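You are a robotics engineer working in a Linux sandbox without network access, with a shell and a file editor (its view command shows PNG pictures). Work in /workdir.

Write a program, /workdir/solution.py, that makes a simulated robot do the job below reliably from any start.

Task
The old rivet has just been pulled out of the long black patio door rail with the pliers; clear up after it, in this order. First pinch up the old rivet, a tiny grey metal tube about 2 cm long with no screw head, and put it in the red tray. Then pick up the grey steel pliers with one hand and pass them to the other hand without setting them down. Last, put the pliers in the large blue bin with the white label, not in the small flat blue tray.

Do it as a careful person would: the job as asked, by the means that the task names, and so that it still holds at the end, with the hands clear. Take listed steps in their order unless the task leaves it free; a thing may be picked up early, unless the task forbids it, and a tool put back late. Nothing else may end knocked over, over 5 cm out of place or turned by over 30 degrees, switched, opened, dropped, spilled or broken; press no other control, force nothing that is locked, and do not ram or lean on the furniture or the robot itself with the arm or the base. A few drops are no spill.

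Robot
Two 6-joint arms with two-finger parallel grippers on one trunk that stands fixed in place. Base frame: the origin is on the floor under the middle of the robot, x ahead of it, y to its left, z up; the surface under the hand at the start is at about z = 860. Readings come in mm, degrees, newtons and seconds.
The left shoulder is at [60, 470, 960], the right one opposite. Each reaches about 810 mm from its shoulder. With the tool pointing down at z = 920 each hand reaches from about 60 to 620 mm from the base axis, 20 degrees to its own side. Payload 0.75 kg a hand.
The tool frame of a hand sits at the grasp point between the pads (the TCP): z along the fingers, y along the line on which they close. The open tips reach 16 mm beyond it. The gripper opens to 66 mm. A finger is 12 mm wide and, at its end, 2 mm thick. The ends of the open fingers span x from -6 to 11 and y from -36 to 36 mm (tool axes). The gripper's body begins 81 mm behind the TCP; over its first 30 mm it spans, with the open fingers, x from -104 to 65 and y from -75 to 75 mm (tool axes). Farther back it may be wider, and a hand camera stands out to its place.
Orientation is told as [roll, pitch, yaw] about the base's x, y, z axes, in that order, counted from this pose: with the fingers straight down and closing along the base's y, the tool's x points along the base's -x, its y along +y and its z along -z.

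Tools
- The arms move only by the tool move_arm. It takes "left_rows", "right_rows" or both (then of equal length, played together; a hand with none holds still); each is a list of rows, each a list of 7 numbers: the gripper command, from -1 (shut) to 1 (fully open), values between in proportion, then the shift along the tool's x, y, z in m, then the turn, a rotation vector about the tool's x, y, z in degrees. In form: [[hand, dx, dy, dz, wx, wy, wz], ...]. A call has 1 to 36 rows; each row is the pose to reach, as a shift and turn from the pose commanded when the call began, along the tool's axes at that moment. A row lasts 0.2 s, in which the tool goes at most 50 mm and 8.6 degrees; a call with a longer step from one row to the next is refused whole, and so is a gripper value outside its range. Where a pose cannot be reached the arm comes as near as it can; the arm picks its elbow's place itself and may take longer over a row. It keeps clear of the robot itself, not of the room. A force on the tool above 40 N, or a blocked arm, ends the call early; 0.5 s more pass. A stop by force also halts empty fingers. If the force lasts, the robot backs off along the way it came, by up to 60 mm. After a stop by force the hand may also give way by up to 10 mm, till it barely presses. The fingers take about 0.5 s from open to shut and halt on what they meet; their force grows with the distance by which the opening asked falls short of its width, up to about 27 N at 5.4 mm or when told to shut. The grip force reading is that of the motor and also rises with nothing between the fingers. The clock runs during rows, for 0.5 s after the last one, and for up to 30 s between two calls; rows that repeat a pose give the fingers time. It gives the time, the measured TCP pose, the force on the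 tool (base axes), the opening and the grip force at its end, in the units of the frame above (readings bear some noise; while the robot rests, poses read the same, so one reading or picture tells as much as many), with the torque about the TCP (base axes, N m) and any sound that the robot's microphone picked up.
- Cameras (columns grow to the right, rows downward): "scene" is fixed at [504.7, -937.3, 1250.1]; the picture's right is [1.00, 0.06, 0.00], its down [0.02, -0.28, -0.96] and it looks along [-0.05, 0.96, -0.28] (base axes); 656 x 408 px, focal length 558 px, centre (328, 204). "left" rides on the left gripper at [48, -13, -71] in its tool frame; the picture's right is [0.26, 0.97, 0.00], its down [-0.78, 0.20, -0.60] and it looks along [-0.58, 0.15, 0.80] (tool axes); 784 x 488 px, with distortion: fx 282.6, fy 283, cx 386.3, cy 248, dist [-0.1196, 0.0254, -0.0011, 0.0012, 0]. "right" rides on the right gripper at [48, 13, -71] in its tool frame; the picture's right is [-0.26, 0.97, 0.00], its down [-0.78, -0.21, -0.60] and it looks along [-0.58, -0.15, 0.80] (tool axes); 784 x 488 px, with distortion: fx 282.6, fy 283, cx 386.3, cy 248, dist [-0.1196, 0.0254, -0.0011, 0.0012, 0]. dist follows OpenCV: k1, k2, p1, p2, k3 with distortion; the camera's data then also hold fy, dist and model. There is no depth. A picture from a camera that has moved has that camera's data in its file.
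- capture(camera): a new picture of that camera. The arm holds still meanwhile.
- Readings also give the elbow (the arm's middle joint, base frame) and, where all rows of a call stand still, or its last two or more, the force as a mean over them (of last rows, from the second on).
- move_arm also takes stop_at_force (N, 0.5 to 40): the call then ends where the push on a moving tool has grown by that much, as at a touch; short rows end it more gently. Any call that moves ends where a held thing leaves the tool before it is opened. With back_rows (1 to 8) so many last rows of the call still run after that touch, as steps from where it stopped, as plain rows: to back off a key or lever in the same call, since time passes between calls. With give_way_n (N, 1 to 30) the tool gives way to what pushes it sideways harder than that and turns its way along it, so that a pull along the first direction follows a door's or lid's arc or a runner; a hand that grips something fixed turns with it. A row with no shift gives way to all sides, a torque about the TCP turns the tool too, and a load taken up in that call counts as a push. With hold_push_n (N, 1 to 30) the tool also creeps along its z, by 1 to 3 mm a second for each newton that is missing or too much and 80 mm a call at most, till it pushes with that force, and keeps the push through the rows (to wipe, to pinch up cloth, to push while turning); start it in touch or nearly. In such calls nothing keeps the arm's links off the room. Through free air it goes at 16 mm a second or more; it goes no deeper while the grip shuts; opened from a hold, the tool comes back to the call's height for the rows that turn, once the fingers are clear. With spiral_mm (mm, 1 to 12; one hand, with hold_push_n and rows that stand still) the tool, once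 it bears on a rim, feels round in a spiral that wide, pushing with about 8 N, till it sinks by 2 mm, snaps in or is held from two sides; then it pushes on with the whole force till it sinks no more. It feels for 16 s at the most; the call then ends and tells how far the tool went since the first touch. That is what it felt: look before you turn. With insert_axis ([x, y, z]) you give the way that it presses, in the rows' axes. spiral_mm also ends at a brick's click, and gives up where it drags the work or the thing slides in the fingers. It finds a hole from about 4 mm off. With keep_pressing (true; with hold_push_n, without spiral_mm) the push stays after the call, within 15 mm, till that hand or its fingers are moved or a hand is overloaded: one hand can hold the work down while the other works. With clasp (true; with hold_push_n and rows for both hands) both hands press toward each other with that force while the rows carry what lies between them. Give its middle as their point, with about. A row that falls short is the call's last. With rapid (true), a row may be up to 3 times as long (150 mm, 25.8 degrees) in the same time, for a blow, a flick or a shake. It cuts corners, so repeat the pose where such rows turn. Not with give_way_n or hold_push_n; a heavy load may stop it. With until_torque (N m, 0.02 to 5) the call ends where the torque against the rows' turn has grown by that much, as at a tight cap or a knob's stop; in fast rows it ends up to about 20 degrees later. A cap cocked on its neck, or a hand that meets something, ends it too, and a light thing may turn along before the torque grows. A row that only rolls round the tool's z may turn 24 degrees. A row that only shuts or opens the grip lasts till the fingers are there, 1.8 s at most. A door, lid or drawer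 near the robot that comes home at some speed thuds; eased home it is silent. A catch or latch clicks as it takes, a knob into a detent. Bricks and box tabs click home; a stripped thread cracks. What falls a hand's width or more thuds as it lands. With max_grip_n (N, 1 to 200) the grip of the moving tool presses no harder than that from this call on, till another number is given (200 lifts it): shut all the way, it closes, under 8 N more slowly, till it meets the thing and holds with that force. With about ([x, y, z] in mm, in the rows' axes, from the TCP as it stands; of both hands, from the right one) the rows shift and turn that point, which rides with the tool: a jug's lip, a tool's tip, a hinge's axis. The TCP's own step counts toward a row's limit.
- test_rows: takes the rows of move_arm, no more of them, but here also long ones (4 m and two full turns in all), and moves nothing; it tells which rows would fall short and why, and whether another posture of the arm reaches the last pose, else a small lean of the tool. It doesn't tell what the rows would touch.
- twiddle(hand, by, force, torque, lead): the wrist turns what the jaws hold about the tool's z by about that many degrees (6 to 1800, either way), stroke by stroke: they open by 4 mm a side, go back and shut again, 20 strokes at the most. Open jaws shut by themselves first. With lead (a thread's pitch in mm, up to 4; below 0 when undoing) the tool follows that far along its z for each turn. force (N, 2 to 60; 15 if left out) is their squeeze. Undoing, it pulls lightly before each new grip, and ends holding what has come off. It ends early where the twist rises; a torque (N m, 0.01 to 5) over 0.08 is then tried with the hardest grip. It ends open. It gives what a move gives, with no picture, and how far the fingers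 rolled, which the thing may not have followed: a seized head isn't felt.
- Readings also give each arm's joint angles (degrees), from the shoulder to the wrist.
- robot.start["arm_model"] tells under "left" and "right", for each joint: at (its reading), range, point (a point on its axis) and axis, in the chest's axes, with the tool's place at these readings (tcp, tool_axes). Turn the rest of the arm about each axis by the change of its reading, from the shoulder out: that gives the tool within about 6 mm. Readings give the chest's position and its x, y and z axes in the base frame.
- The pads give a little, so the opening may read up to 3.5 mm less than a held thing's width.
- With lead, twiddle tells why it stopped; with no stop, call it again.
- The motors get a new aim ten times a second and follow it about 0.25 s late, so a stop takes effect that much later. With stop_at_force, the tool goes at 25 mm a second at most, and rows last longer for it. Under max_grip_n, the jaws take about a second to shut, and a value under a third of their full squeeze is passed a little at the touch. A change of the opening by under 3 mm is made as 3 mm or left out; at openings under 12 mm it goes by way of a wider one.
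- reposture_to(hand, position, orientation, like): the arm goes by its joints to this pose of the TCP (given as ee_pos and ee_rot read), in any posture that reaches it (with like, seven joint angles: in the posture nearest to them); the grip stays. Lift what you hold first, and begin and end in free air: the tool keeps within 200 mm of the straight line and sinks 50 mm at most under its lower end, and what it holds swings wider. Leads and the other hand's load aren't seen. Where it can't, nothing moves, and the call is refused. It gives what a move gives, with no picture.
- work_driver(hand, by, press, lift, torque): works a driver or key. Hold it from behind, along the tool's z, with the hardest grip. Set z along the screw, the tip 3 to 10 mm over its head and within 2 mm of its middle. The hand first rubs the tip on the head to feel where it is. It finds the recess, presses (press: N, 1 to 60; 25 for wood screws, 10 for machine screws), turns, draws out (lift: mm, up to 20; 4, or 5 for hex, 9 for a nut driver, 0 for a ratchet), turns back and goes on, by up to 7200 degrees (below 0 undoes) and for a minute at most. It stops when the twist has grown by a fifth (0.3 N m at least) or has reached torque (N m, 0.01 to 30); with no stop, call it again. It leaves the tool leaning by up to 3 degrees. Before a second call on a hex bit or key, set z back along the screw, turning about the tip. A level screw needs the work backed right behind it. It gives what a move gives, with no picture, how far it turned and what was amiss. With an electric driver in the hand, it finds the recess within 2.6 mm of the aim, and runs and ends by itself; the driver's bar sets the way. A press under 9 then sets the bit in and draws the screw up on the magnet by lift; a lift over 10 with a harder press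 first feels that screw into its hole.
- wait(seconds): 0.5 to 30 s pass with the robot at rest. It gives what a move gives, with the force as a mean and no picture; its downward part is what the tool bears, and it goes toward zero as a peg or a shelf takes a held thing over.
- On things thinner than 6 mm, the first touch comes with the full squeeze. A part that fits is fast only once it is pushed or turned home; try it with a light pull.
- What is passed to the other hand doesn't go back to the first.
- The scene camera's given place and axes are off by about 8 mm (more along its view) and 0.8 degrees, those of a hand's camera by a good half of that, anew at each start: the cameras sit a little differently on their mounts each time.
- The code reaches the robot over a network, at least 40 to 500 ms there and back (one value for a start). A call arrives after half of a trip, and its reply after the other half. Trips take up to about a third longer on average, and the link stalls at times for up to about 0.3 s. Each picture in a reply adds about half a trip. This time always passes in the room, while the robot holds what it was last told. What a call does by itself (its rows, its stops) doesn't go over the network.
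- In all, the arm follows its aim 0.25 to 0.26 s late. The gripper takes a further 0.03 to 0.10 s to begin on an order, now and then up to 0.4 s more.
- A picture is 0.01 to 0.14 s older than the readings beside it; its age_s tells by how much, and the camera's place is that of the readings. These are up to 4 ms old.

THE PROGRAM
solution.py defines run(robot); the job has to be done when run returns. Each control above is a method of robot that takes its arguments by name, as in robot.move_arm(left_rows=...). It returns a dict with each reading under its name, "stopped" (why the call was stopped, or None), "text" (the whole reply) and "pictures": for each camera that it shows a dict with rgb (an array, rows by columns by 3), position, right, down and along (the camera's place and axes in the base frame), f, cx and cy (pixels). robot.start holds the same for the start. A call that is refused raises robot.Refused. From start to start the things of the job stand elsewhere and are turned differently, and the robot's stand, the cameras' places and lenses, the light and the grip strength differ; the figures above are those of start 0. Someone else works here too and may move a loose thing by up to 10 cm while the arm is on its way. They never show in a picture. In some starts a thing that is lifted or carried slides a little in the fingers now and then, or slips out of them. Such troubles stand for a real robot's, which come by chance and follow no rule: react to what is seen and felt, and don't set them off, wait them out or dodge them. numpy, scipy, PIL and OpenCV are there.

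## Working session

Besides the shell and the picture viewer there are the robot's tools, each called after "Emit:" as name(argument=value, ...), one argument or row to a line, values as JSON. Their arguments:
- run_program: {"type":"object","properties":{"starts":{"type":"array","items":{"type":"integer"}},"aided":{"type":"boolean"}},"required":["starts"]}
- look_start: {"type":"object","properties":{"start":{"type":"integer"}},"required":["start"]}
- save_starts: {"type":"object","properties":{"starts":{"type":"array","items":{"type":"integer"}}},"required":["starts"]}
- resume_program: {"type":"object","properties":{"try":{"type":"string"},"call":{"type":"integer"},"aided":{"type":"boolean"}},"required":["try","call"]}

Start 0 reads:
time_s: 0.0
left_ee_pos: [280.1, 75.9, 1105.5]
left_ee_rot: [0.6, 0.3, 0.0]
left_contact_force: [0.7, -0.9, 0.8]
left_moment: [0.02, 0.04, -0.02]
left_grip_width: 65.9
left_grip_force: 0.0
left_joint angles: [60.8, 22.0, 0.0, 50.6, 0.0, 108.1, 60.7]
left_elbow: [142.1, 324.0, 1216.0]
right_ee_pos: [273.6, -225.2, 1158.8]
right_ee_rot: [-0.3, 0.4, 0.2]
right_contact_force: [-0.9, 0.3, -0.7]
right_moment: [0.01, -0.05, 0.01]
right_grip_width: 65.9
right_grip_force: 0.0
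right_joint angles: [48.8, -3.3, 0.0, 74.7, 0.2, 109.1, 48.7]
right_elbow: [88.0, -437.9, 1263.0]
chest position: [0.1, 0.0, 960.1]
chest axes: [[1.0, 0.0, 0.0], [0.0, 1.0, 0.0], [0.0, 0.0, 1.0]]
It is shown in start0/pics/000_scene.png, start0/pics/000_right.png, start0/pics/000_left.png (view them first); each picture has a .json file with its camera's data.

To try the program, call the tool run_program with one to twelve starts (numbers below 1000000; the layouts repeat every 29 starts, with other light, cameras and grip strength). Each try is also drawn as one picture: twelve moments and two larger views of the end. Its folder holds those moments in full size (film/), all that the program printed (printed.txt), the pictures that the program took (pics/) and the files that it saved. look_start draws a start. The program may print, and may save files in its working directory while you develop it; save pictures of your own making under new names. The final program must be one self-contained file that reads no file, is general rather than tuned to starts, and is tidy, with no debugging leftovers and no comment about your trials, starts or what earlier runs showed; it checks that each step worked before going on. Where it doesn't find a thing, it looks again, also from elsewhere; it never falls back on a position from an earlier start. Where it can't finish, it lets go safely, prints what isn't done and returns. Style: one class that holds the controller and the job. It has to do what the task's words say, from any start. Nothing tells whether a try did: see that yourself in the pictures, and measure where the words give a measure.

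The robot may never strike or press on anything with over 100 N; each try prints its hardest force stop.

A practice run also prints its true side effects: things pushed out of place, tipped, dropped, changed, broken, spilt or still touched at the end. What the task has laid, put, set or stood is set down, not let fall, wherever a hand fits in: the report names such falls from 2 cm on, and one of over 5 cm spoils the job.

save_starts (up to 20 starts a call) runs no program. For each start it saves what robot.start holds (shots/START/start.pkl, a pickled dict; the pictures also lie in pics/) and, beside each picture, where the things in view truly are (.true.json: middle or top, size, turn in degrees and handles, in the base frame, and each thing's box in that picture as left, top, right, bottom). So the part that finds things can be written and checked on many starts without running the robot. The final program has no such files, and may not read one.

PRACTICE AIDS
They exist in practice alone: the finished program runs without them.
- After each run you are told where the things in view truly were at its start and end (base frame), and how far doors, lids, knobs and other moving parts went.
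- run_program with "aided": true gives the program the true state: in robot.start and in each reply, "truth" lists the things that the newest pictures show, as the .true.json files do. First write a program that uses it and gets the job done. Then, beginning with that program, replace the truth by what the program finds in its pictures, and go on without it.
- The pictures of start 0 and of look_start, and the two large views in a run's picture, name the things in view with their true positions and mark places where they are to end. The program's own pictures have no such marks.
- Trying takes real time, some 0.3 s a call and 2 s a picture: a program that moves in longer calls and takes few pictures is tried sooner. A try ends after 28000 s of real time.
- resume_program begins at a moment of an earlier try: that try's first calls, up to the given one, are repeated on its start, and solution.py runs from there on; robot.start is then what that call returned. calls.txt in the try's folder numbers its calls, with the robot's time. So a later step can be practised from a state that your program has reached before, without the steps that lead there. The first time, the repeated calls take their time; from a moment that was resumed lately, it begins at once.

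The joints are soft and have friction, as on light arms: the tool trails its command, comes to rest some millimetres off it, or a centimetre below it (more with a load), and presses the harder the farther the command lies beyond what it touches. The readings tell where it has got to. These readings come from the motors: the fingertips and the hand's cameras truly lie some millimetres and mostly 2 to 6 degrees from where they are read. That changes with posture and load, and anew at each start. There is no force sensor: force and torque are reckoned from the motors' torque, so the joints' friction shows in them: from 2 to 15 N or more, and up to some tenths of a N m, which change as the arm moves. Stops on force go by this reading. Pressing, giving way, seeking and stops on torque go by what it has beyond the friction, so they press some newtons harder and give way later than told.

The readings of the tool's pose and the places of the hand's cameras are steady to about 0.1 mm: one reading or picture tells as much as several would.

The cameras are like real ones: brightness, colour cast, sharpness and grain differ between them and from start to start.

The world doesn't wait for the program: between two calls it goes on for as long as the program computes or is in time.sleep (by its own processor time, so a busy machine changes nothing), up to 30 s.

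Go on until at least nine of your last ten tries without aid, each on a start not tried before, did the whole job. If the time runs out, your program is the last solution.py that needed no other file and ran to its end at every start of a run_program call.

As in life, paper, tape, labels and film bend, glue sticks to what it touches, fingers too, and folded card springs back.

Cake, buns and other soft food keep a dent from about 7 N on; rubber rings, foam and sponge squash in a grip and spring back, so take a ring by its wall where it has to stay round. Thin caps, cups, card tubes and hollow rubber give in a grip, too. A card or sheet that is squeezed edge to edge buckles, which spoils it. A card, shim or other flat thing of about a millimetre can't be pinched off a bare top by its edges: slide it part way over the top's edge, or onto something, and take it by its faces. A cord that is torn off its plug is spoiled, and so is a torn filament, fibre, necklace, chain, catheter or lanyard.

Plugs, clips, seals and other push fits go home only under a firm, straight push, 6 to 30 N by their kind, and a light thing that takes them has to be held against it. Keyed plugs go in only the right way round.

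```bash
cd /workdir; ls -laR . | head -50; cat start0/pics/*.json; nproc; free -g; python3 -c "import cv2, scipy, numpy; print(cv2.__version__, scipy.__version__, numpy.__version__)"; python3 --version; pip list 2>/dev/null
```

```text
.:
total 16
drwxr-xr-x  4 agent agent 4096 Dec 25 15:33 .
drwxr-xr-x 22 root  root  4096 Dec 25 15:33 ..
drwxr-xr-x  2 agent agent 4096 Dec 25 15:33 pics
drwxr-xr-x  3 agent agent 4096 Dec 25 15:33 start0

./pics:
total 8
drwxr-xr-x 2 agent agent 4096 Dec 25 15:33 .
drwxr-xr-x 4 agent agent 4096 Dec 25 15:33 ..

./start0:
total 12
drwxr-xr-x 3 agent agent 4096 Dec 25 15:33 .
drwxr-xr-x 4 agent agent 4096 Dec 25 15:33 ..
drwxr-xr-x 2 agent agent 4096 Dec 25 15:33 pics

./start0/pics:
total 1396
drwxr-xr-x 2 agent agent   4096 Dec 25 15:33 .
drwxr-xr-x 3 agent agent   4096 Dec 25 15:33 ..
-rw-r--r-- 1 agent agent    274 Jan  1  1970 000_left.json
-rw-r--r-- 1 agent agent 472783 Jan  1  1970 000_left.png
-rw-r--r-- 1 agent agent    277 Jan  1  1970 000_right.json
-rw-r--r-- 1 agent agent 509527 Jan  1  1970 000_right.png
-rw-r--r-- 1 agent agent    195 Jan  1  1970 000_scene.json
-rw-r--r-- 1 agent agent 421017 Jan  1  1970 000_scene.png
{"position": [232.0, 61.6, 1176.7], "right": [-0.2561, 0.9666, 0.0127], "down": [0.7793, 0.1987, 0.5943], "along": [0.5718, 0.1621, -0.8042], "f": 282.6, "cx": 386.3, "cy": 248.0, "fy": 283.0, "dist": [-0.1196, 0.0254, -0.0011, 0.0012, 0], "model": "radial", "age_s": 0.049}{"position": [226.0, -212.8, 1230.0], "right": [0.2518, 0.9678, -0.0056], "down": [0.7809, -0.1997, 0.5919], "along": [0.5717, -0.1534, -0.806], "f": 282.6, "cx": 386.3, "cy": 248.0, "fy": 283.0, "dist": [-0.1196, 0.0254, -0.0011, 0.0012, 0], "model": "radial", "age_s": 0.021}{"position": [504.7, -937.3, 1250.1], "right": [0.9985, 0.0555,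 0.0], "down": [0.0157, -0.2822, -0.9592], "along": [-0.0533, 0.9577, -0.2827], "f": 558.4, "cx": 328.0, "cy": 204.0, "age_s": 0.02}2
               total        used        free      shared  buff/cache   available
Mem:               3           0           3           0           0           3
Swap:              0           0           0
4.12.0 1.16.1 2.3.5
Python 3.13.15
```

View /workdir/start0/pics/000_scene.png

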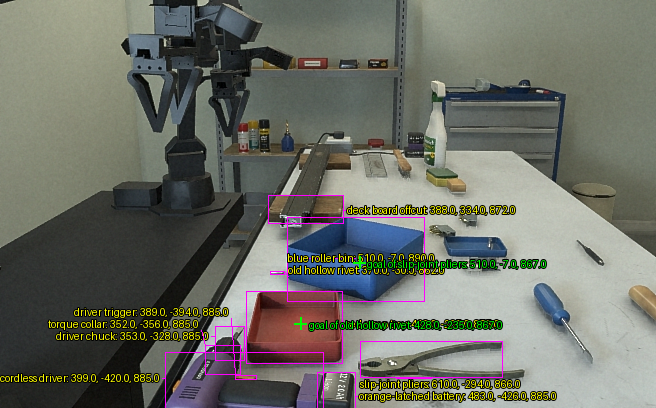

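View /workdir/start0/pics/000_right.png

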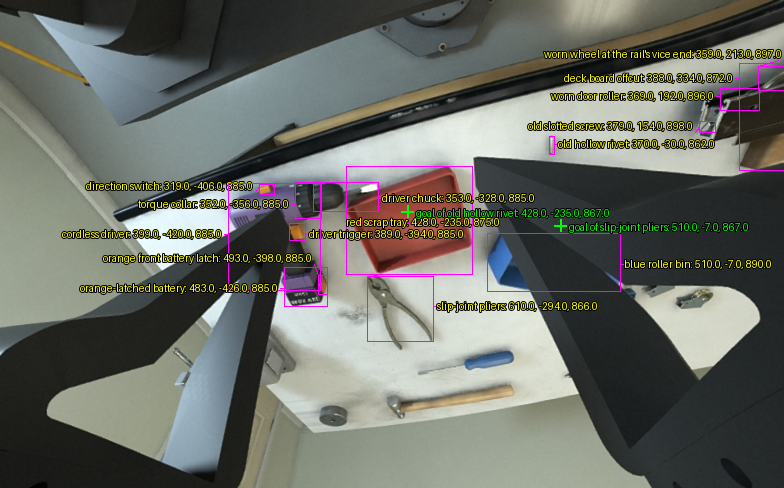

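View /workdir/start0/pics/000_left.png

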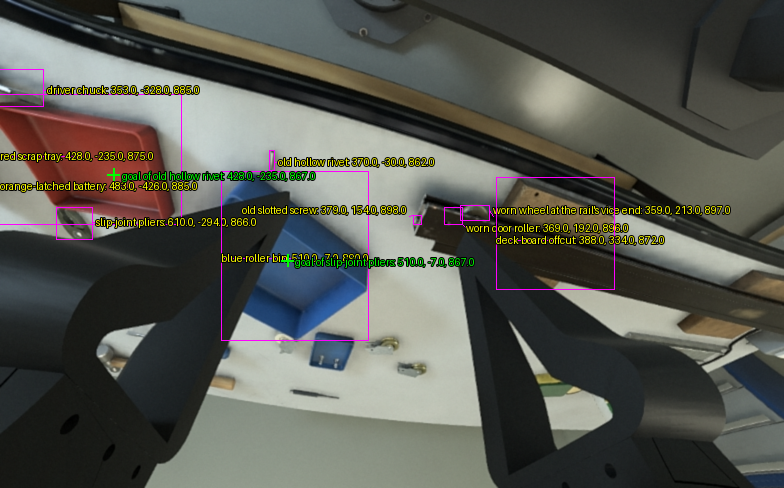

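Emit:
save_starts(
  starts=[0,1,2,3,4,5,6,7,8,9,10,11,12,13,14,15,16,17,18,19],
)

```text
shots/0: start.pkl, pics/000_scene.true.json, pics/000_right.true.json, pics/000_left.true.json
shots/1: start.pkl, pics/000_scene.true.json, pics/000_right.true.json, pics/000_left.true.json
shots/2: start.pkl, pics/000_scene.true.json, pics/000_right.true.json, pics/000_left.true.json
shots/3: start.pkl, pics/000_scene.true.json, pics/000_right.true.json, pics/000_left.true.json
shots/4: start.pkl, pics/000_scene.true.json, pics/000_right.true.json, pics/000_left.true.json
shots/5: start.pkl, pics/000_scene.true.json, pics/000_right.true.json, pics/000_left.true.json
shots/6: start.pkl, pics/000_scene.true.json, pics/000_right.true.json, pics/000_left.true.json
shots/7: start.pkl, pics/000_scene.true.json, pics/000_right.true.json, pics/000_left.true.json
shots/8: start.pkl, pics/000_scene.true.json, pics/000_right.true.json, pics/000_left.true.json
shots/9: start.pkl, pics/000_scene.true.json, pics/000_right.true.json, pics/000_left.true.json
shots/10: start.pkl, pics/000_scene.true.json, pics/000_right.true.json, pics/000_left.true.json
shots/11: start.pkl, pics/000_scene.true.json, pics/000_right.true.json, pics/000_left.true.json
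shots/12: start.pkl, pics/000_scene.true.json, pics/000_right.true.json, pics/000_left.true.json
shots/13: start.pkl, pics/000_scene.true.json, pics/000_right.true.json, pics/000_left.true.json
shots/14: start.pkl, pics/000_scene.true.json, pics/000_right.true.json, pics/000_left.true.json
shots/15: start.pkl, pics/000_scene.true.json, pics/000_right.true.json, pics/000_left.true.json
shots/16: start.pkl, pics/000_scene.true.json, pics/000_right.true.json, pics/000_left.true.json
shots/17: start.pkl, pics/000_scene.true.json, pics/000_right.true.json, pics/000_left.true.json
shots/18: start.pkl, pics/000_scene.true.json, pics/000_right.true.json, pics/000_left.true.json
shots/19: start.pkl, pics/000_scene.true.json, pics/000_right.true.json, pics/000_left.true.json
```

```bash
cd /workdir; find . -type f | head -30
```

```text
./shots/3/start.pkl
./shots/3/pics/000_scene.png
./shots/3/pics/000_left.json
./shots/3/pics/000_left.png
./shots/3/pics/000_scene.json
./shots/3/pics/000_scene.true.json
./shots/3/pics/000_right.true.json
./shots/3/pics/000_right.png
./shots/3/pics/000_left.true.json
./shots/3/pics/000_right.json
./shots/8/start.pkl
./shots/8/pics/000_scene.png
./shots/8/pics/000_left.json
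./shots/8/pics/000_left.png
./shots/8/pics/000_scene.json
./shots/8/pics/000_scene.true.json
./shots/8/pics/000_right.true.json
./shots/8/pics/000_right.png
./shots/8/pics/000_left.true.json
./shots/8/pics/000_right.json
./shots/5/start.pkl
./shots/5/pics/000_scene.png
./shots/5/pics/000_left.json
./shots/5/pics/000_left.png
./shots/5/pics/000_scene.json
./shots/5/pics/000_scene.true.json
./shots/5/pics/000_right.true.json
./shots/5/pics/000_right.png
./shots/5/pics/000_left.true.json
./shots/5/pics/000_right.json
```

```bash
cd /workdir; python3 -c "
import pickle, json
s=pickle.load(open('shots/0/start.pkl','rb'))
for k,v in s.items():
    if k=='pictures':
        for c,p in v.items():
            print(c,{a:(b if a!='rgb' else b.shape) for a,b in p.items()})
    else: print(k,':',v)
"; for c in scene left right; do cat shots/0/pics/000_$c.true.json; echo; done
```

```text
stopped : None
text : time_s: 0.0
left_ee_pos: [280.1, 75.9, 1105.5]
left_ee_rot: [0.6, 0.3, 0.0]
left_contact_force: [0.7, -0.9, 0.8]
left_moment: [0.02, 0.04, -0.02]
left_grip_width: 65.9
left_grip_force: 0.0
left_joint angles: [60.8, 22.0, 0.0, 50.6, 0.0, 108.1, 60.7]
left_elbow: [142.1, 324.0, 1216.0]
right_ee_pos: [273.6, -225.2, 1158.8]
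right_ee_rot: [-0.3, 0.4, 0.2]
right_contact_force: [-0.9, 0.3, -0.7]
right_moment: [0.01, -0.05, 0.01]
right_grip_width: 65.9
right_grip_force: 0.0
right_joint angles: [48.8, -3.3, 0.0, 74.7, 0.2, 109.1, 48.7]
right_elbow: [88.0, -437.9, 1263.0]
chest position: [0.1, 0.0, 960.1]
chest axes: [[1.0, 0.0, 0.0], [0.0, 1.0, 0.0], [0.0, 0.0, 1.0]]
time_s : 0.0
left_ee_pos : [280.1, 75.9, 1105.5]
left_ee_rot : [0.6, 0.3, 0.0]
left_contact_force : [0.7, -0.9, 0.8]
left_moment : [0.02, 0.04, -0.02]
left_grip_width : 65.9
left_grip_force : 0.0
left_joint angles : [60.8, 22.0, 0.0, 50.6, 0.0, 108.1, 60.7]
left_elbow : [142.1, 324.0, 1216.0]
right_ee_pos : [273.6, -225.2, 1158.8]
right_ee_rot : [-0.3, 0.4, 0.2]
right_contact_force : [-0.9, 0.3, -0.7]
right_moment : [0.01, -0.05, 0.01]
right_grip_width : 65.9
right_grip_force : 0.0
right_joint angles : [48.8, -3.3, 0.0, 74.7, 0.2, 109.1, 48.7]
right_elbow : [88.0, -437.9, 1263.0]
chest position : [0.1, 0.0, 960.1]
chest axes : [[1.0, 0.0, 0.0], [0.0, 1.0, 0.0], [0.0, 0.0, 1.0]]
scene {'position': array([ 504.7, -937.3, 1250.1]), 'right': array([0.9985, 0.0555, 0.    ]), 'down': array([ 0.0157, -0.2822, -0.9592]), 'along': array([-0.0533,  0.9577, -0.2827]), 'f': 558.4, 'cx': 328.0, 'cy': 204.0, 'age_s': 0.02, 'rgb': (408, 656, 3)}
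right {'position': array([ 226. , -212.8, 1230. ]), 'right': array([ 0.2518,  0.9678, -0.0056]), 'down': array([ 0.7809, -0.1997,  0.5919]), 'along': array([ 0.5717, -0.1534, -0.806 ]), 'f': 282.6, 'cx': 386.3, 'cy': 248.0, 'fy': 283.0, 'dist': array([-0.1196,  0.0254, -0.0011,  0.0012,  0.    ]), 'model': 'radial', 'age_s': 0.021, 'rgb': (488, 784, 3)}
left {'position': array([ 232. ,   61.6, 1176.7]), 'right': array([-0.2561,  0.9666,  0.0127]), 'down': array([0.7793, 0.1987, 0.5943]), 'along': array([ 0.5718,  0.1621, -0.8042]), 'f': 282.6, 'cx': 386.3, 'cy': 248.0, 'fy': 283.0, 'dist': array([-0.1196,  0.0254, -0.0011,  0.0012,  0.    ]), 'model': 'radial', 'age_s': 0.049, 'rgb': (488, 784, 3)}
arm_model : {'left': {'at': [60.83, 22.04, 0.0, 50.62, 0.01, 108.07, 60.74], 'range': [[-175.0, 175.0], [-104.0, 70.0], [0.0, 0.0], [2.0, 178.0], [-175.0, 175.0], [-105.0, 126.0], [-175.0, 175.0]], 'point': [[60.0, 470.0, -48.0], [60.0, 470.0, 0.0], [60.0, 470.0, 0.0], [141.8, 323.5, 255.7], [234.8, 156.8, 315.4], [281.4, 73.5, 345.2], [280.7, 74.6, 240.4]], 'axis': [[0.0, 0.0, -1.0], [0.8731, 0.4875, 0.0], [0.0, 0.0, 0.0], [0.8731, 0.4875, 0.0], [-0.4653, 0.8334, -0.2981], [0.8732, 0.4874, -0.0002], [0.0064, -0.011, 0.9999]], 'slides': [False, False, False, False, False, False, False], 'tcp': [280.2, 75.7, 145.4], 'tool_axes': [[-1.0, 0.0007, 0.0056], [0.0008, 0.9999, 0.011], [-0.0056, 0.011, -0.9999]]}, 'right': {'at': [48.81, -3.31, 0.0, 74.73, 0.17, 109.06, 48.66], 'range': [[-175.0, 175.0], [-104.0, 70.0], [0.0, 0.0], [2.0, 178.0], [-175.0, 175.0], [-105.0, 126.0], [-175.0, 175.0]], 'point': [[60.0, -470.0, -48.1], [60.0, -470.0, 0.0], [60.0, -470.0, 0.0], [87.7, -438.3, 302.9], [212.6, -295.7, 366.7], [275.0, -224.3, 398.5], [274.2, -224.8, 293.8]], 'axis': [[0.0, 0.0, 1.0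], [-0.7525, 0.6586, 0.0], [0.0, 0.0, 0.0], [-0.7525, 0.6586, 0.0], [0.6243, 0.7133, 0.3186], [-0.7531, 0.6579, 0.0028], [-0.0076, -0.0045, -1.0]], 'slides': [False, False, False, False, False, False, False], 'tcp': [273.6, -225.2, 198.8], 'tool_axes': [[-1.0, -0.0028, 0.0068], [-0.0028, 1.0, -0.0044], [-0.0068, -0.0045, -1.0]]}}
{"time_s": 0.0, "things": [{"name": "old hollow rivet", "centre": [370.0, -30.0, 862.0], "size": [5.0, 5.0, 23.0], "yaw": -90.0, "tilt": 90, "foot_top_z": [860.0, 865.0], "box": [270, 271, 284, 274]}, {"name": "red scrap tray", "centre": [428.0, -235.0, 875.0], "size": [150.0, 120.0, 30.0], "yaw": 95.0, "tilt": 0, "foot_top_z": [860.0, 890.0], "box": [246, 291, 342, 363]}, {"name": "slip-joint pliers", "centre": [610.0, -294.0, 866.0], "size": [198.0, 40.0, 12.0], "yaw": -165.0, "tilt": 0, "foot_top_z": [860.0, 872.0], "box": [360, 341, 502, 377]}, {"name": "blue roller bin", "centre": [510.0, -7.0, 890.0], "size": [170.0, 200.0, 60.0], "yaw": 151.0, "tilt": 0, "foot_top_z": [860.0, 920.0], "box": [287, 217, 424, 301]}, {"name": "old slotted screw", "centre": [379.0, 154.0, 898.0], "size": [12.0, 12.0, 16.0], "yaw": 0.0, "tilt": 90, "foot_top_z": [890.0, 906.0]}, {"name": "worn door roller", "centre": [369.0, 192.0, 896.0], "size": [56.0, 29.0, 13.0], "yaw": -91.0, "tilt": 6, "foot_top_z": [888.0, 904.0]}, {"name": "worn wheel at the rail's vice end", "centre": [359.0, 213.0, 897.0], "moves": "turns", "axis": [0.11, 0.0, 0.99], "pivot": [359.0, 213.0, 897.0], "now": 0.0, "shut_open": [0.0, 360.0]}, {"name": "driver chuck", "centre": [353.0, -328.0, 885.0], "moves": "turns", "axis": [0.07, 1.0, 0.0], "pivot": [352.0, -345.0, 885.0], "now": -0.0, "shut_open": [0.0, 360.0], "box": [215, 326, 244, 360]}, {"name": "torque collar", "centre": [352.0, -356.0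, 885.0], "moves": "turns", "axis": [0.07, 1.0, 0.0], "pivot": [351.0, -356.0, 885.0], "now": 80.0, "shut_open": [0.0, 240.0], "box": [205, 345, 240, 374]}, {"name": "direction switch", "centre": [319.0, -406.0, 885.0], "moves": "slides", "axis": [0.07, 1.0, 0.0], "now": 14.0, "shut_open": [0.0, 14.0]}, {"name": "driver trigger", "centre": [389.0, -394.0, 885.0], "moves": "slides", "axis": [-0.07, -1.0, 0.0], "now": -0.0, "shut_open": [0.0, 8.0], "box": [235, 375, 256, 379]}, {"name": "cordless driver", "centre": [399.0, -420.0, 885.0], "size": [100.0, 50.0, 153.0], "yaw": 86.0, "tilt": 90, "foot_top_z": [860.0, 910.0], "box": [165, 352, 323, 408]}, {"name": "deck board offcut", "centre": [388.0, 334.0, 872.0], "size": [150.0, 165.0, 24.0], "yaw": -90.0, "tilt": 0, "foot_top_z": [860.0, 884.0], "box": [268, 195, 343, 223]}, {"name": "orange front battery latch", "centre": [493.0, -398.0, 885.0], "moves": "turns", "axis": [0.0, 0.0, 1.0], "pivot": [504.0, -399.0, 885.0], "now": -0.0, "shut_open": [0.0, 7.0]}, {"name": "orange-latched battery", "centre": [483.0, -426.0, 885.0], "size": [54.0, 50.0, 52.0], "yaw": 86.0, "tilt": 90, "foot_top_z": [860.0, 910.0], "box": [317, 372, 355, 408]}]}
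{"time_s": 0.0, "things": [{"name": "old hollow rivet", "centre": [370.0, -30.0, 862.0], "size": [5.0, 5.0, 23.0], "yaw": -90.0, "tilt": 90, "foot_top_z": [860.0, 865.0], "box": [269, 150, 274, 170]}, {"name": "red scrap tray", "centre": [428.0, -235.0, 875.0], "size": [150.0, 120.0, 30.0], "yaw": 95.0, "tilt": 0, "foot_top_z": [860.0, 890.0], "box": [-17, 94, 181, 224]}, {"name": "slip-joint pliers", "centre": [610.0, -294.0, 866.0], "size": [198.0, 40.0, 12.0], "yaw": -165.0, "tilt": 0, "foot_top_z": [860.0, 872.0], "box": [56, 207, 92, 239]}, {"name": "blue roller bin", "centre": [510.0, -7.0, 890.0], "size": [170.0, 200.0, 60.0], "yaw": 151.0, "tilt": 0, "foot_top_z": [860.0, 920.0], "box": [221, 171, 368, 340]}, {"name": "old slotted screw", "centre": [379.0, 154.0, 898.0], "size": [12.0, 12.0, 16.0], "yaw": 0.0, "tilt": 90, "foot_top_z": [890.0, 906.0], "box": [413, 215, 421, 224]}, {"name": "worn door roller", "centre": [369.0, 192.0, 896.0], "size": [56.0, 29.0, 13.0], "yaw": -91.0, "tilt": 6, "foot_top_z": [888.0, 904.0], "box": [444, 207, 462, 224]}, {"name": "worn wheel at the rail's vice end", "centre": [359.0, 213.0, 897.0], "moves": "turns", "axis": [0.11, 0.0, 0.99], "pivot": [359.0, 213.0, 897.0], "now": 0.0, "shut_open": [0.0, 360.0], "box": [460, 205, 489, 220]}, {"name": "driver chuck", "centre": [353.0, -328.0, 885.0], "moves": "turns", "axis": [0.07, 1.0, 0.0], "pivot": [352.0, -345.0, 885.0], "now": -0.0, "shut_open": [0.0, 360.0], "box": [-20, 69, 43, 106]}, {"name": "torque collar", "centre": [352.0, -356.0, 885.0], "moves": "turns", "axis": [0.07, 1.0, 0.0], "pivot": [351.0, -356.0, 885.0], "now": 80.0, "shut_open": [0.0, 240.0]}, {"name": "direction switch", "centre": [319.0, -406.0, 885.0], "moves": "slides", "axis": [0.07, 1.0, 0.0], "now": 14.0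, "shut_open": [0.0, 14.0]}, {"name": "driver trigger", "centre": [389.0, -394.0, 885.0], "moves": "slides", "axis": [-0.07, -1.0, 0.0], "now": -0.0, "shut_open": [0.0, 8.0]}, {"name": "cordless driver", "centre": [399.0, -420.0, 885.0], "size": [100.0, 50.0, 153.0], "yaw": 86.0, "tilt": 90, "foot_top_z": [860.0, 910.0]}, {"name": "deck board offcut", "centre": [388.0, 334.0, 872.0], "size": [150.0, 165.0, 24.0], "yaw": -90.0, "tilt": 0, "foot_top_z": [860.0, 884.0], "box": [496, 177, 614, 289]}, {"name": "orange front battery latch", "centre": [493.0, -398.0, 885.0], "moves": "turns", "axis": [0.0, 0.0, 1.0], "pivot": [504.0, -399.0, 885.0], "now": -0.0, "shut_open": [0.0, 7.0]}, {"name": "orange-latched battery", "centre": [483.0, -426.0, 885.0], "size": [54.0, 50.0, 52.0], "yaw": 86.0, "tilt": 90, "foot_top_z": [860.0, 910.0], "box": [-13, 177, -5, 191]}]}
{"time_s": 0.0, "things": [{"name": "old hollow rivet", "centre": [370.0, -30.0, 862.0], "size": [5.0, 5.0, 23.0], "yaw": -90.0, "tilt": 90, "foot_top_z": [860.0, 865.0], "box": [549, 136, 554, 154]}, {"name": "red scrap tray", "centre": [428.0, -235.0, 875.0], "size": [150.0, 120.0, 30.0], "yaw": 95.0, "tilt": 0, "foot_top_z": [860.0, 890.0], "box": [346, 166, 472, 274]}, {"name": "slip-joint pliers", "centre": [610.0, -294.0, 866.0], "size": [198.0, 40.0, 12.0], "yaw": -165.0, "tilt": 0, "foot_top_z": [860.0, 872.0], "box": [367, 276, 433, 341]}, {"name": "blue roller bin", "centre": [510.0, -7.0, 890.0], "size": [170.0, 200.0, 60.0], "yaw": 151.0, "tilt": 0, "foot_top_z": [860.0, 920.0], "box": [487, 233, 620, 291]}, {"name": "old slotted screw", "centre": [379.0, 154.0, 898.0], "size": [12.0, 12.0, 16.0], "yaw": 0.0, "tilt": 90, "foot_top_z": [890.0, 906.0], "box": [699, 121, 715, 132]}, {"name": "worn door roller",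 "centre": [369.0, 192.0, 896.0], "size": [56.0, 29.0, 13.0], "yaw": -91.0, "tilt": 6, "foot_top_z": [888.0, 904.0], "box": [720, 88, 759, 110]}, {"name": "worn wheel at the rail's vice end", "centre": [359.0, 213.0, 897.0], "moves": "turns", "axis": [0.11, 0.0, 0.99], "pivot": [359.0, 213.0, 897.0], "now": 0.0, "shut_open": [0.0, 360.0], "box": [758, 66, 798, 90]}, {"name": "driver chuck", "centre": [353.0, -328.0, 885.0], "moves": "turns", "axis": [0.07, 1.0, 0.0], "pivot": [352.0, -345.0, 885.0], "now": -0.0, "shut_open": [0.0, 360.0], "box": [313, 182, 378, 211]}, {"name": "torque collar", "centre": [352.0, -356.0, 885.0], "moves": "turns", "axis": [0.07, 1.0, 0.0], "pivot": [351.0, -356.0, 885.0], "now": 80.0, "shut_open": [0.0, 240.0], "box": [295, 182, 321, 218]}, {"name": "direction switch", "centre": [319.0, -406.0, 885.0], "moves": "slides", "axis": [0.07, 1.0, 0.0], "now": 14.0, "shut_open": [0.0, 14.0], "box": [259, 184, 274, 194]}, {"name": "driver trigger", "centre": [389.0, -394.0, 885.0], "moves": "slides", "axis": [-0.07, -1.0, 0.0], "now": -0.0, "shut_open": [0.0, 8.0], "box": [289, 223, 305, 240]}, {"name": "cordless driver", "centre": [399.0, -420.0, 885.0], "size": [100.0, 50.0, 153.0], "yaw": 86.0, "tilt": 90, "foot_top_z": [860.0, 910.0], "box": [228, 183, 320, 290]}, {"name": "deck board offcut", "centre": [388.0, 334.0, 872.0], "size": [150.0, 165.0, 24.0], "yaw": -90.0, "tilt": 0, "foot_top_z": [860.0, 884.0], "box": [739, 63, 799, 170]}, {"name": "orange front battery latch", "centre": [493.0, -398.0, 885.0], "moves": "turns", "axis": [0.0, 0.0, 1.0], "pivot": [504.0, -399.0, 885.0], "now": -0.0, "shut_open": [0.0, 7.0], "box": [318, 275, 327, 294]}, {"name": "orange-latched battery", "centre": [483.0, -426.0, 885.0], "size": [54.0, 50.0, 52.0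], "yaw": 86.0, "tilt": 90, "foot_top_z": [860.0, 910.0], "box": [284, 267, 327, 306]}]}
```

```bash
cd /workdir; mkdir -p dev; python3 -c "
import cv2, numpy as np
for g in range(0,20,6):
    ims=[]
    for s in range(g,g+6):
        im=cv2.imread(f'shots/{s}/pics/000_scene.png') if s<20 else np.zeros((408,656,3),np.uint8)
        cv2.putText(im,str(s),(5,25),0,0.8,(0,255,255),2)
        ims.append(im)
    cv2.imwrite(f'dev/scene_{g}.png',np.vstack([np.hstack(ims[i:i+2]) for i in (0,2,4)]))
"
```

```text
(no output)
```

View /workdir/dev/scene_0.png

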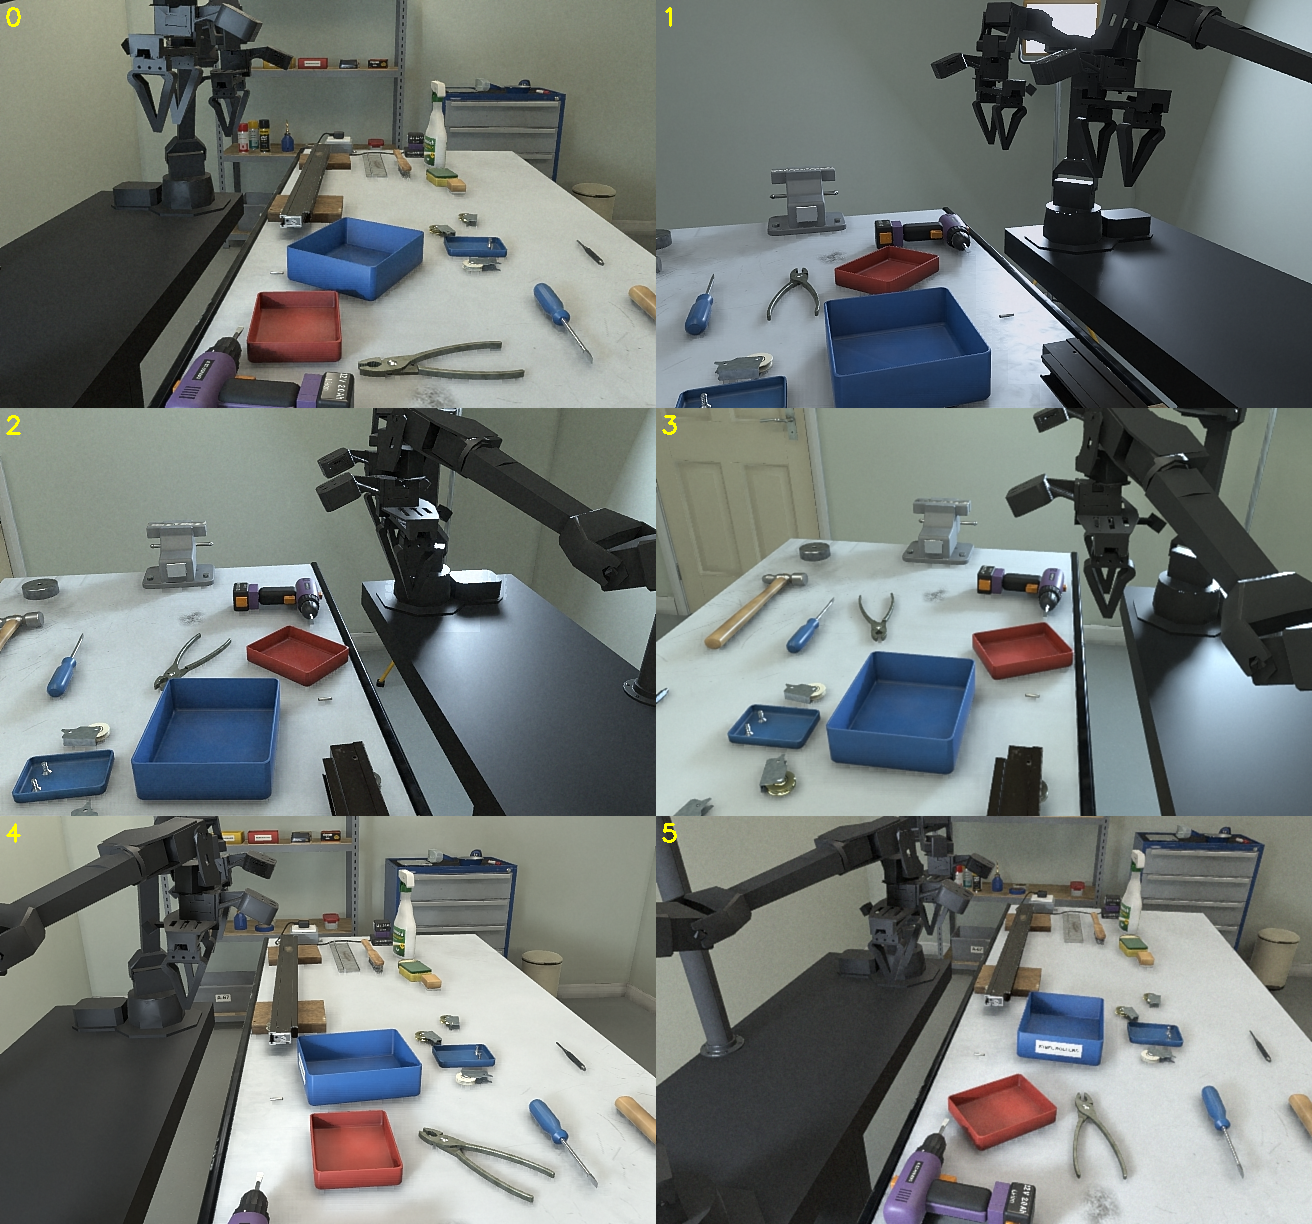

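```bash
cd /workdir; python3 -c "
import pickle, json
for s in range(20):
    st=pickle.load(open(f'shots/{s}/start.pkl','rb'))
    T={}
    for c in ('scene','left','right'):
        for t in json.load(open(f'shots/{s}/pics/000_{c}.true.json'))['things']:
            T[t['name']]=t
    def f(n):
        t=T.get(n)
        return (t['centre'],t['yaw'],t['size']) if t else None
    print(s,'L',st['left_ee_pos'],'R',st['right_ee_pos'],'chest',st['chest position'],'cam',st['pictures']['scene']['position'],st['pictures']['scene']['f'],st['pictures']['left']['f'])
    print('   riv',f('old hollow rivet'),'tray',f('red scrap tray'))
    print('   pl',f('slip-joint pliers'),'bin',f('blue roller bin'))
    print('   other',[(n,t['centre']) for n,t in T.items() if 'size' in t and n not in ('old hollow rivet','red scrap tray','slip-joint pliers','blue roller bin','orange-latched battery','worn door roller')])
"
```

```text
0 L [280.1, 75.9, 1105.5] R [273.6, -225.2, 1158.8] chest [0.1, 0.0, 960.1] cam [ 504.7 -937.3 1250.1] 558.4 282.6
   riv ([370.0, -30.0, 862.0], -90.0, [5.0, 5.0, 23.0]) tray ([428.0, -235.0, 875.0], 95.0, [150.0, 120.0, 30.0])
   pl ([610.0, -294.0, 866.0], -165.0, [198.0, 40.0, 12.0]) bin ([510.0, -7.0, 890.0], 151.0, [170.0, 200.0, 60.0])
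   other [('old slotted screw', [379.0, 154.0, 898.0]), ('cordless driver', [399.0, -420.0, 885.0]), ('deck board offcut', [388.0, 334.0, 872.0])]
1 L [285.0, 57.2, 1105.0] R [327.7, -259.9, 1106.7] chest [0.0, -0.1, 959.9] cam [ 643.1  658.  1228.8] 560.5 282.6
   riv ([370.0, -80.0, 862.0], -90.0, [5.0, 5.0, 23.0]) tray ([512.0, -291.0, 875.0], -138.0, [150.0, 120.0, 30.0])
   pl ([656.0, -268.0, 866.0], -88.0, [198.0, 40.0, 12.0]) bin ([546.0, 18.0, 890.0], 0.0, [170.0, 200.0, 60.0])
   other [('old slotted screw', [379.0, 104.0, 898.0]), ('cordless driver', [399.0, -470.0, 885.0]), ('deck board offcut', [388.0, 284.0, 872.0])]
2 L [282.6, 66.9, 1105.3] R [258.9, -131.0, 1106.7] chest [0.1, 0.1, 960.0] cam [ 499.6  722.6 1371.4] 560.5 282.6
   riv ([370.0, -30.0, 862.0], -90.0, [5.0, 5.0, 23.0]) tray ([399.0, -164.0, 875.0], 132.0, [150.0, 120.0, 30.0])
   pl ([605.0, -193.0, 866.0], 68.0, [198.0, 40.0, 12.0]) bin ([543.0, 74.0, 890.0], -9.0, [170.0, 200.0, 60.0])
   other [('old slotted screw', [379.0, 154.0, 898.0]), ('deck board offcut', [388.0, 334.0, 872.0]), ('cordless driver', [399.0, -420.0, 885.0])]
3 L [287.3, 43.5, 1105.0] R [280.4, -216.9, 1151.7] chest [0.1, -0.2, 960.1] cam [ 359.1  670.2 1401. ] 560.5 282.6
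   riv ([370.0, -80.0, 862.0], -90.0, [5.0, 5.0, 23.0]) tray ([396.0, -200.0, 875.0], 26.0, [150.0, 120.0, 30.0])
   pl ([704.0, -307.0, 866.0], 114.0, [198.0, 40.0, 12.0]) bin ([548.0, 13.0, 890.0], -1.0, [170.0, 200.0, 60.0])
   other [('old slotted screw', [379.0, 104.0, 898.0]), ('deck board offcut', [388.0, 284.0, 872.0]), ('cordless driver', [399.0, -470.0, 885.0])]
4 L [271.4, 103.1, 1133.0] R [271.5, -101.6, 1106.1] chest [0.1, 0.1, 960.0] cam [ 420.5 -844.  1354. ] 560.5 282.6
   riv ([370.0, 20.0, 862.0], -90.0, [5.0, 5.0, 23.0]) tray ([488.0, -149.0, 875.0], -89.0, [150.0, 120.0, 30.0])
   pl ([675.0, -163.0, 866.0], 139.0, [198.0, 40.0, 12.0]) bin ([515.0, 87.0, 890.0], -83.0, [170.0, 200.0, 60.0])
   other [('old slotted screw', [379.0, 204.0, 898.0]), ('cordless driver', [399.0, -370.0, 885.0]), ('deck board offcut', [388.0, 384.0, 872.0])]
5 L [268.3, 111.2, 1106.5] R [265.6, -116.3, 1106.5] chest [0.1, 0.2, 959.9] cam [ 520.3 -795.2 1390.6] 479.5 282.6
   riv ([370.0, 20.0, 862.0], -90.0, [5.0, 5.0, 23.0]) tray ([440.0, -164.0, 875.0], 38.0, [150.0, 120.0, 30.0])
   pl ([601.0, -180.0, 866.0], 103.0, [198.0, 40.0, 12.0]) bin ([535.0, 119.0, 890.0], -3.0, [170.0, 200.0, 60.0])
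   other [('old slotted screw', [379.0, 204.0, 898.0]), ('cordless driver', [399.0, -370.0, 885.0]), ('deck board offcut', [388.0, 384.0, 872.0])]
6 L [287.2, 45.0, 1105.6] R [303.6, -183.1, 1107.1] chest [-0.1, -0.2, 960.1] cam [ 198.5 -863.2 1281.5] 560.5 282.6
   riv ([370.0, -80.0, 862.0], -90.0, [5.0, 5.0, 23.0]) tray ([406.0, -191.0, 875.0], 65.0, [150.0, 120.0, 30.0])
   pl ([588.0, -222.0, 866.0], 77.0, [198.0, 40.0, 12.0]) bin ([542.0, 21.0, 890.0], 96.0, [170.0, 200.0, 60.0])
   other [('old slotted screw', [379.0, 104.0, 898.0]), ('deck board offcut', [388.0, 284.0, 872.0]), ('cordless driver', [399.0, -470.0, 885.0])]
7 L [288.5, 33.0, 1105.6] R [307.1, -176.9, 1106.1] chest [-0.1, -0.2, 960.0] cam [ 672.8 -939.5 1275. ] 508.2 282.6
   riv ([420.0, -80.0, 862.0], -90.0, [5.0, 5.0, 23.0]) tray ([544.0, -230.0, 875.0], -85.0, [150.0, 120.0, 30.0])
   pl ([619.0, -357.0, 866.0], 9.0, [198.0, 40.0, 12.0]) bin ([580.0, 0.0, 890.0], -90.0, [170.0, 200.0, 60.0])
   other [('old slotted screw', [429.0, 104.0, 898.0]), ('deck board offcut', [438.0, 284.0, 872.0]), ('cordless driver', [449.0, -470.0, 885.0])]
8 L [306.6, 177.8, 1106.7] R [274.5, -93.4, 1105.8] chest [0.1, -0.2, 960.1] cam [ 571.1 -820.2 1306.9] 544.1 282.6
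   riv ([420.0, 120.0, 862.0], -90.0, [5.0, 5.0, 23.0]) tray ([483.0, -87.0, 875.0], -100.0, [150.0, 120.0, 30.0])
   pl ([704.0, -181.0, 866.0], -161.0, [198.0, 40.0, 12.0]) bin ([607.0, 204.0, 890.0], 87.0, [170.0, 200.0, 60.0])
   other [('old slotted screw', [429.0, 304.0, 898.0]), ('cordless driver', [449.0, -270.0, 885.0]), ('deck board offcut', [438.0, 484.0, 872.0])]
9 L [300.0, 470.5, 1141.3] R [298.6, -190.9, 1144.6] chest [-0.1, 0.1, 960.0] cam [ 702.6  950.1 1311.9] 560.5 282.6
   riv ([370.0, -80.0, 862.0], -90.0, [5.0, 5.0, 23.0]) tray ([440.0, -241.0, 875.0], 99.0, [150.0, 120.0, 30.0])
   pl ([659.0, -223.0, 866.0], -97.0, [198.0, 40.0, 12.0]) bin ([539.0, 37.0, 890.0], -163.0, [170.0, 200.0, 60.0])
   other [('patio door rail', [379.0, 520.0, 898.0]), ('deck board offcut', [388.0, 284.0, 872.0]), ('old slotted screw', [379.0, 104.0, 898.0]), ('cordless driver', [399.0, -470.0, 885.0])]
10 L [289.1, 32.4, 1104.6] R [335.1, -251.1, 1106.9] chest [-0.1, -0.2, 960.1] cam [ 745.1  560.9 1255.7] 560.5 282.6
   riv ([370.0, -80.0, 862.0], -90.0, [5.0, 5.0, 23.0]) tray ([448.0, -328.0, 875.0], -169.0, [150.0, 120.0, 30.0])
   pl ([667.0, -270.0, 866.0], -97.0, [198.0, 40.0, 12.0]) bin ([518.0, -41.0, 890.0], 85.0, [170.0, 200.0, 60.0])
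   other [('old slotted screw', [379.0, 104.0, 898.0]), ('cordless driver', [399.0, -470.0, 885.0]), ('deck board offcut', [388.0, 284.0, 872.0])]
11 L [281.0, 71.4, 1105.9] R [261.3, -126.0, 1106.7] chest [0.2, -0.2, 960.0] cam [ 803.4  676.6 1319.5] 560.5 282.6
   riv ([370.0, -30.0, 862.0], -90.0, [5.0, 5.0, 23.0]) tray ([394.0, -174.0, 875.0], -23.0, [150.0, 120.0, 30.0])
   pl ([625.0, -139.0, 866.0], 165.0, [198.0, 40.0, 12.0]) bin ([540.0, 131.0, 890.0], 82.0, [170.0, 200.0, 60.0])
   other [('old slotted screw', [379.0, 154.0, 898.0]), ('deck board offcut', [388.0, 334.0, 872.0]), ('cordless driver', [399.0, -420.0, 885.0])]
12 L [287.2, 43.7, 1105.4] R [291.1, -202.7, 1134.4] chest [-0.0, 0.0, 960.1] cam [ 1249.6 -1054.3  1289.7] 560.5 282.6
   riv None tray ([441.0, -207.0, 875.0], -2.0, [150.0, 120.0, 30.0])
   pl ([687.0, -344.0, 866.0], -178.0, [198.0, 40.0, 12.0]) bin ([571.0, -38.0, 890.0], 95.0, [170.0, 200.0, 60.0])
   other [('old slotted screw', [429.0, 104.0, 898.0]), ('deck board offcut', [438.0, 284.0, 872.0]), ('cordless driver', [449.0, -470.0, 885.0])]
13 L [272.3, 100.7, 1106.3] R [258.5, -130.9, 1128.1] chest [-0.2, 0.0, 960.0] cam [1283.7 -267.7 1393.9] 514.4 282.6
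   riv None tray ([467.0, -200.0, 875.0], -28.0, [150.0, 120.0, 30.0])
   pl ([671.0, -326.0, 866.0], 132.0, [198.0, 40.0, 12.0]) bin ([578.0, 105.0, 890.0], 176.0, [170.0, 200.0, 60.0])
   other [('old slotted screw', [429.0, 154.0, 898.0]), ('deck board offcut', [438.0, 334.0, 872.0]), ('cordless driver', [449.0, -420.0, 885.0])]
14 L [269.7, 107.5, 1106.1] R [264.2, -120.6, 1106.3] chest [0.1, 0.1, 960.1] cam [ 235.4  696.3 1292.6] 560.5 282.6
   riv ([370.0, -30.0, 862.0], -90.0, [5.0, 5.0, 23.0]) tray ([406.0, -142.0, 875.0], 90.0, [150.0, 120.0, 30.0])
   pl ([669.0, -372.0, 866.0], 142.0, [198.0, 40.0, 12.0]) bin ([530.0, 50.0, 890.0], -90.0, [170.0, 200.0, 60.0])
   other [('old slotted screw', [379.0, 154.0, 898.0]), ('deck board offcut', [388.0, 334.0, 872.0]), ('cordless driver', [399.0, -420.0, 885.0])]
15 L [283.6, 61.9, 1105.4] R [301.4, -187.0, 1132.5] chest [0.0, -0.1, 960.0] cam [1270.5  100.1 1222.2] 560.5 282.6
   riv ([370.0, -30.0, 862.0], -90.0, [5.0, 5.0, 23.0]) tray ([442.0, -238.0, 875.0], -89.0, [150.0, 120.0, 30.0])
   pl ([620.0, -257.0, 866.0], -34.0, [198.0, 40.0, 12.0]) bin ([529.0, 112.0, 890.0], 3.0, [170.0, 200.0, 60.0])
   other [('old slotted screw', [379.0, 154.0, 898.0]), ('cordless driver', [399.0, -420.0, 885.0]), ('deck board offcut', [388.0, 334.0, 872.0])]
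16 L [269.4, 108.0, 1105.7] R [308.4, -174.5, 1106.5] chest [0.0, 0.1, 960.0] cam [1320.7 -214.7 1328.4] 501.6 282.6
   riv ([420.0, -30.0, 862.0], -90.0, [5.0, 5.0, 23.0]) tray ([467.0, -136.0, 875.0], -105.0, [150.0, 120.0, 30.0])
   pl ([727.0, -268.0, 866.0], 130.0, [198.0, 40.0, 12.0]) bin ([580.0, 50.0, 890.0], -90.0, [170.0, 200.0, 60.0])
   other [('old slotted screw', [429.0, 154.0, 898.0]), ('cordless driver', [449.0, -420.0, 885.0]), ('deck board offcut', [438.0, 334.0, 872.0])]
17 L [309.9, 173.1, 1146.9] R [278.0, -81.7, 1104.8] chest [-0.0, -0.0, 959.9] cam [1304.3   83.3 1189.6] 543.6 282.6
   riv ([370.0, 70.0, 862.0], -90.0, [5.0, 5.0, 23.0]) tray ([468.0, -73.0, 875.0], -8.0, [150.0, 120.0, 30.0])
   pl ([680.0, -104.0, 866.0], 135.0, [198.0, 40.0, 12.0]) bin ([545.0, 172.0, 890.0], 93.0, [170.0, 200.0, 60.0])
   other [('old slotted screw', [379.0, 254.0, 898.0]), ('cordless driver', [399.0, -320.0, 885.0]), ('deck board offcut', [388.0, 434.0, 872.0])]
18 L [276.6, 88.7, 1105.9] R [300.2, -188.0, 1106.4] chest [0.1, -0.1, 960.0] cam [ 384.1 -881.4 1361.1] 556.2 282.6
   riv ([370.0, -30.0, 862.0], -90.0, [5.0, 5.0, 23.0]) tray ([385.0, -186.0, 875.0], 76.0, [150.0, 120.0, 30.0])
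   pl ([597.0, -274.0, 866.0], 11.0, [198.0, 40.0, 12.0]) bin ([492.0, 36.0, 890.0], 93.0, [170.0, 200.0, 60.0])
   other [('old slotted screw', [379.0, 154.0, 898.0]), ('cordless driver', [399.0, -420.0, 885.0]), ('deck board offcut', [388.0, 334.0, 872.0])]
19 L [278.4, 83.3, 1105.0] R [294.5, -196.0, 1106.5] chest [0.0, 0.1, 959.8] cam [1251.6  173.6 1226.5] 513.9 282.6
   riv ([420.0, -30.0, 862.0], -90.0, [5.0, 5.0, 23.0]) tray ([492.0, -251.0, 875.0], 84.0, [150.0, 120.0, 30.0])
   pl ([695.0, -92.0, 866.0], -149.0, [198.0, 40.0, 12.0]) bin ([590.0, 123.0, 890.0], -162.0, [170.0, 200.0, 60.0])
   other [('old slotted screw', [429.0, 154.0, 898.0]), ('cordless driver', [449.0, -420.0, 885.0]), ('deck board offcut', [438.0, 334.0, 872.0])]
```

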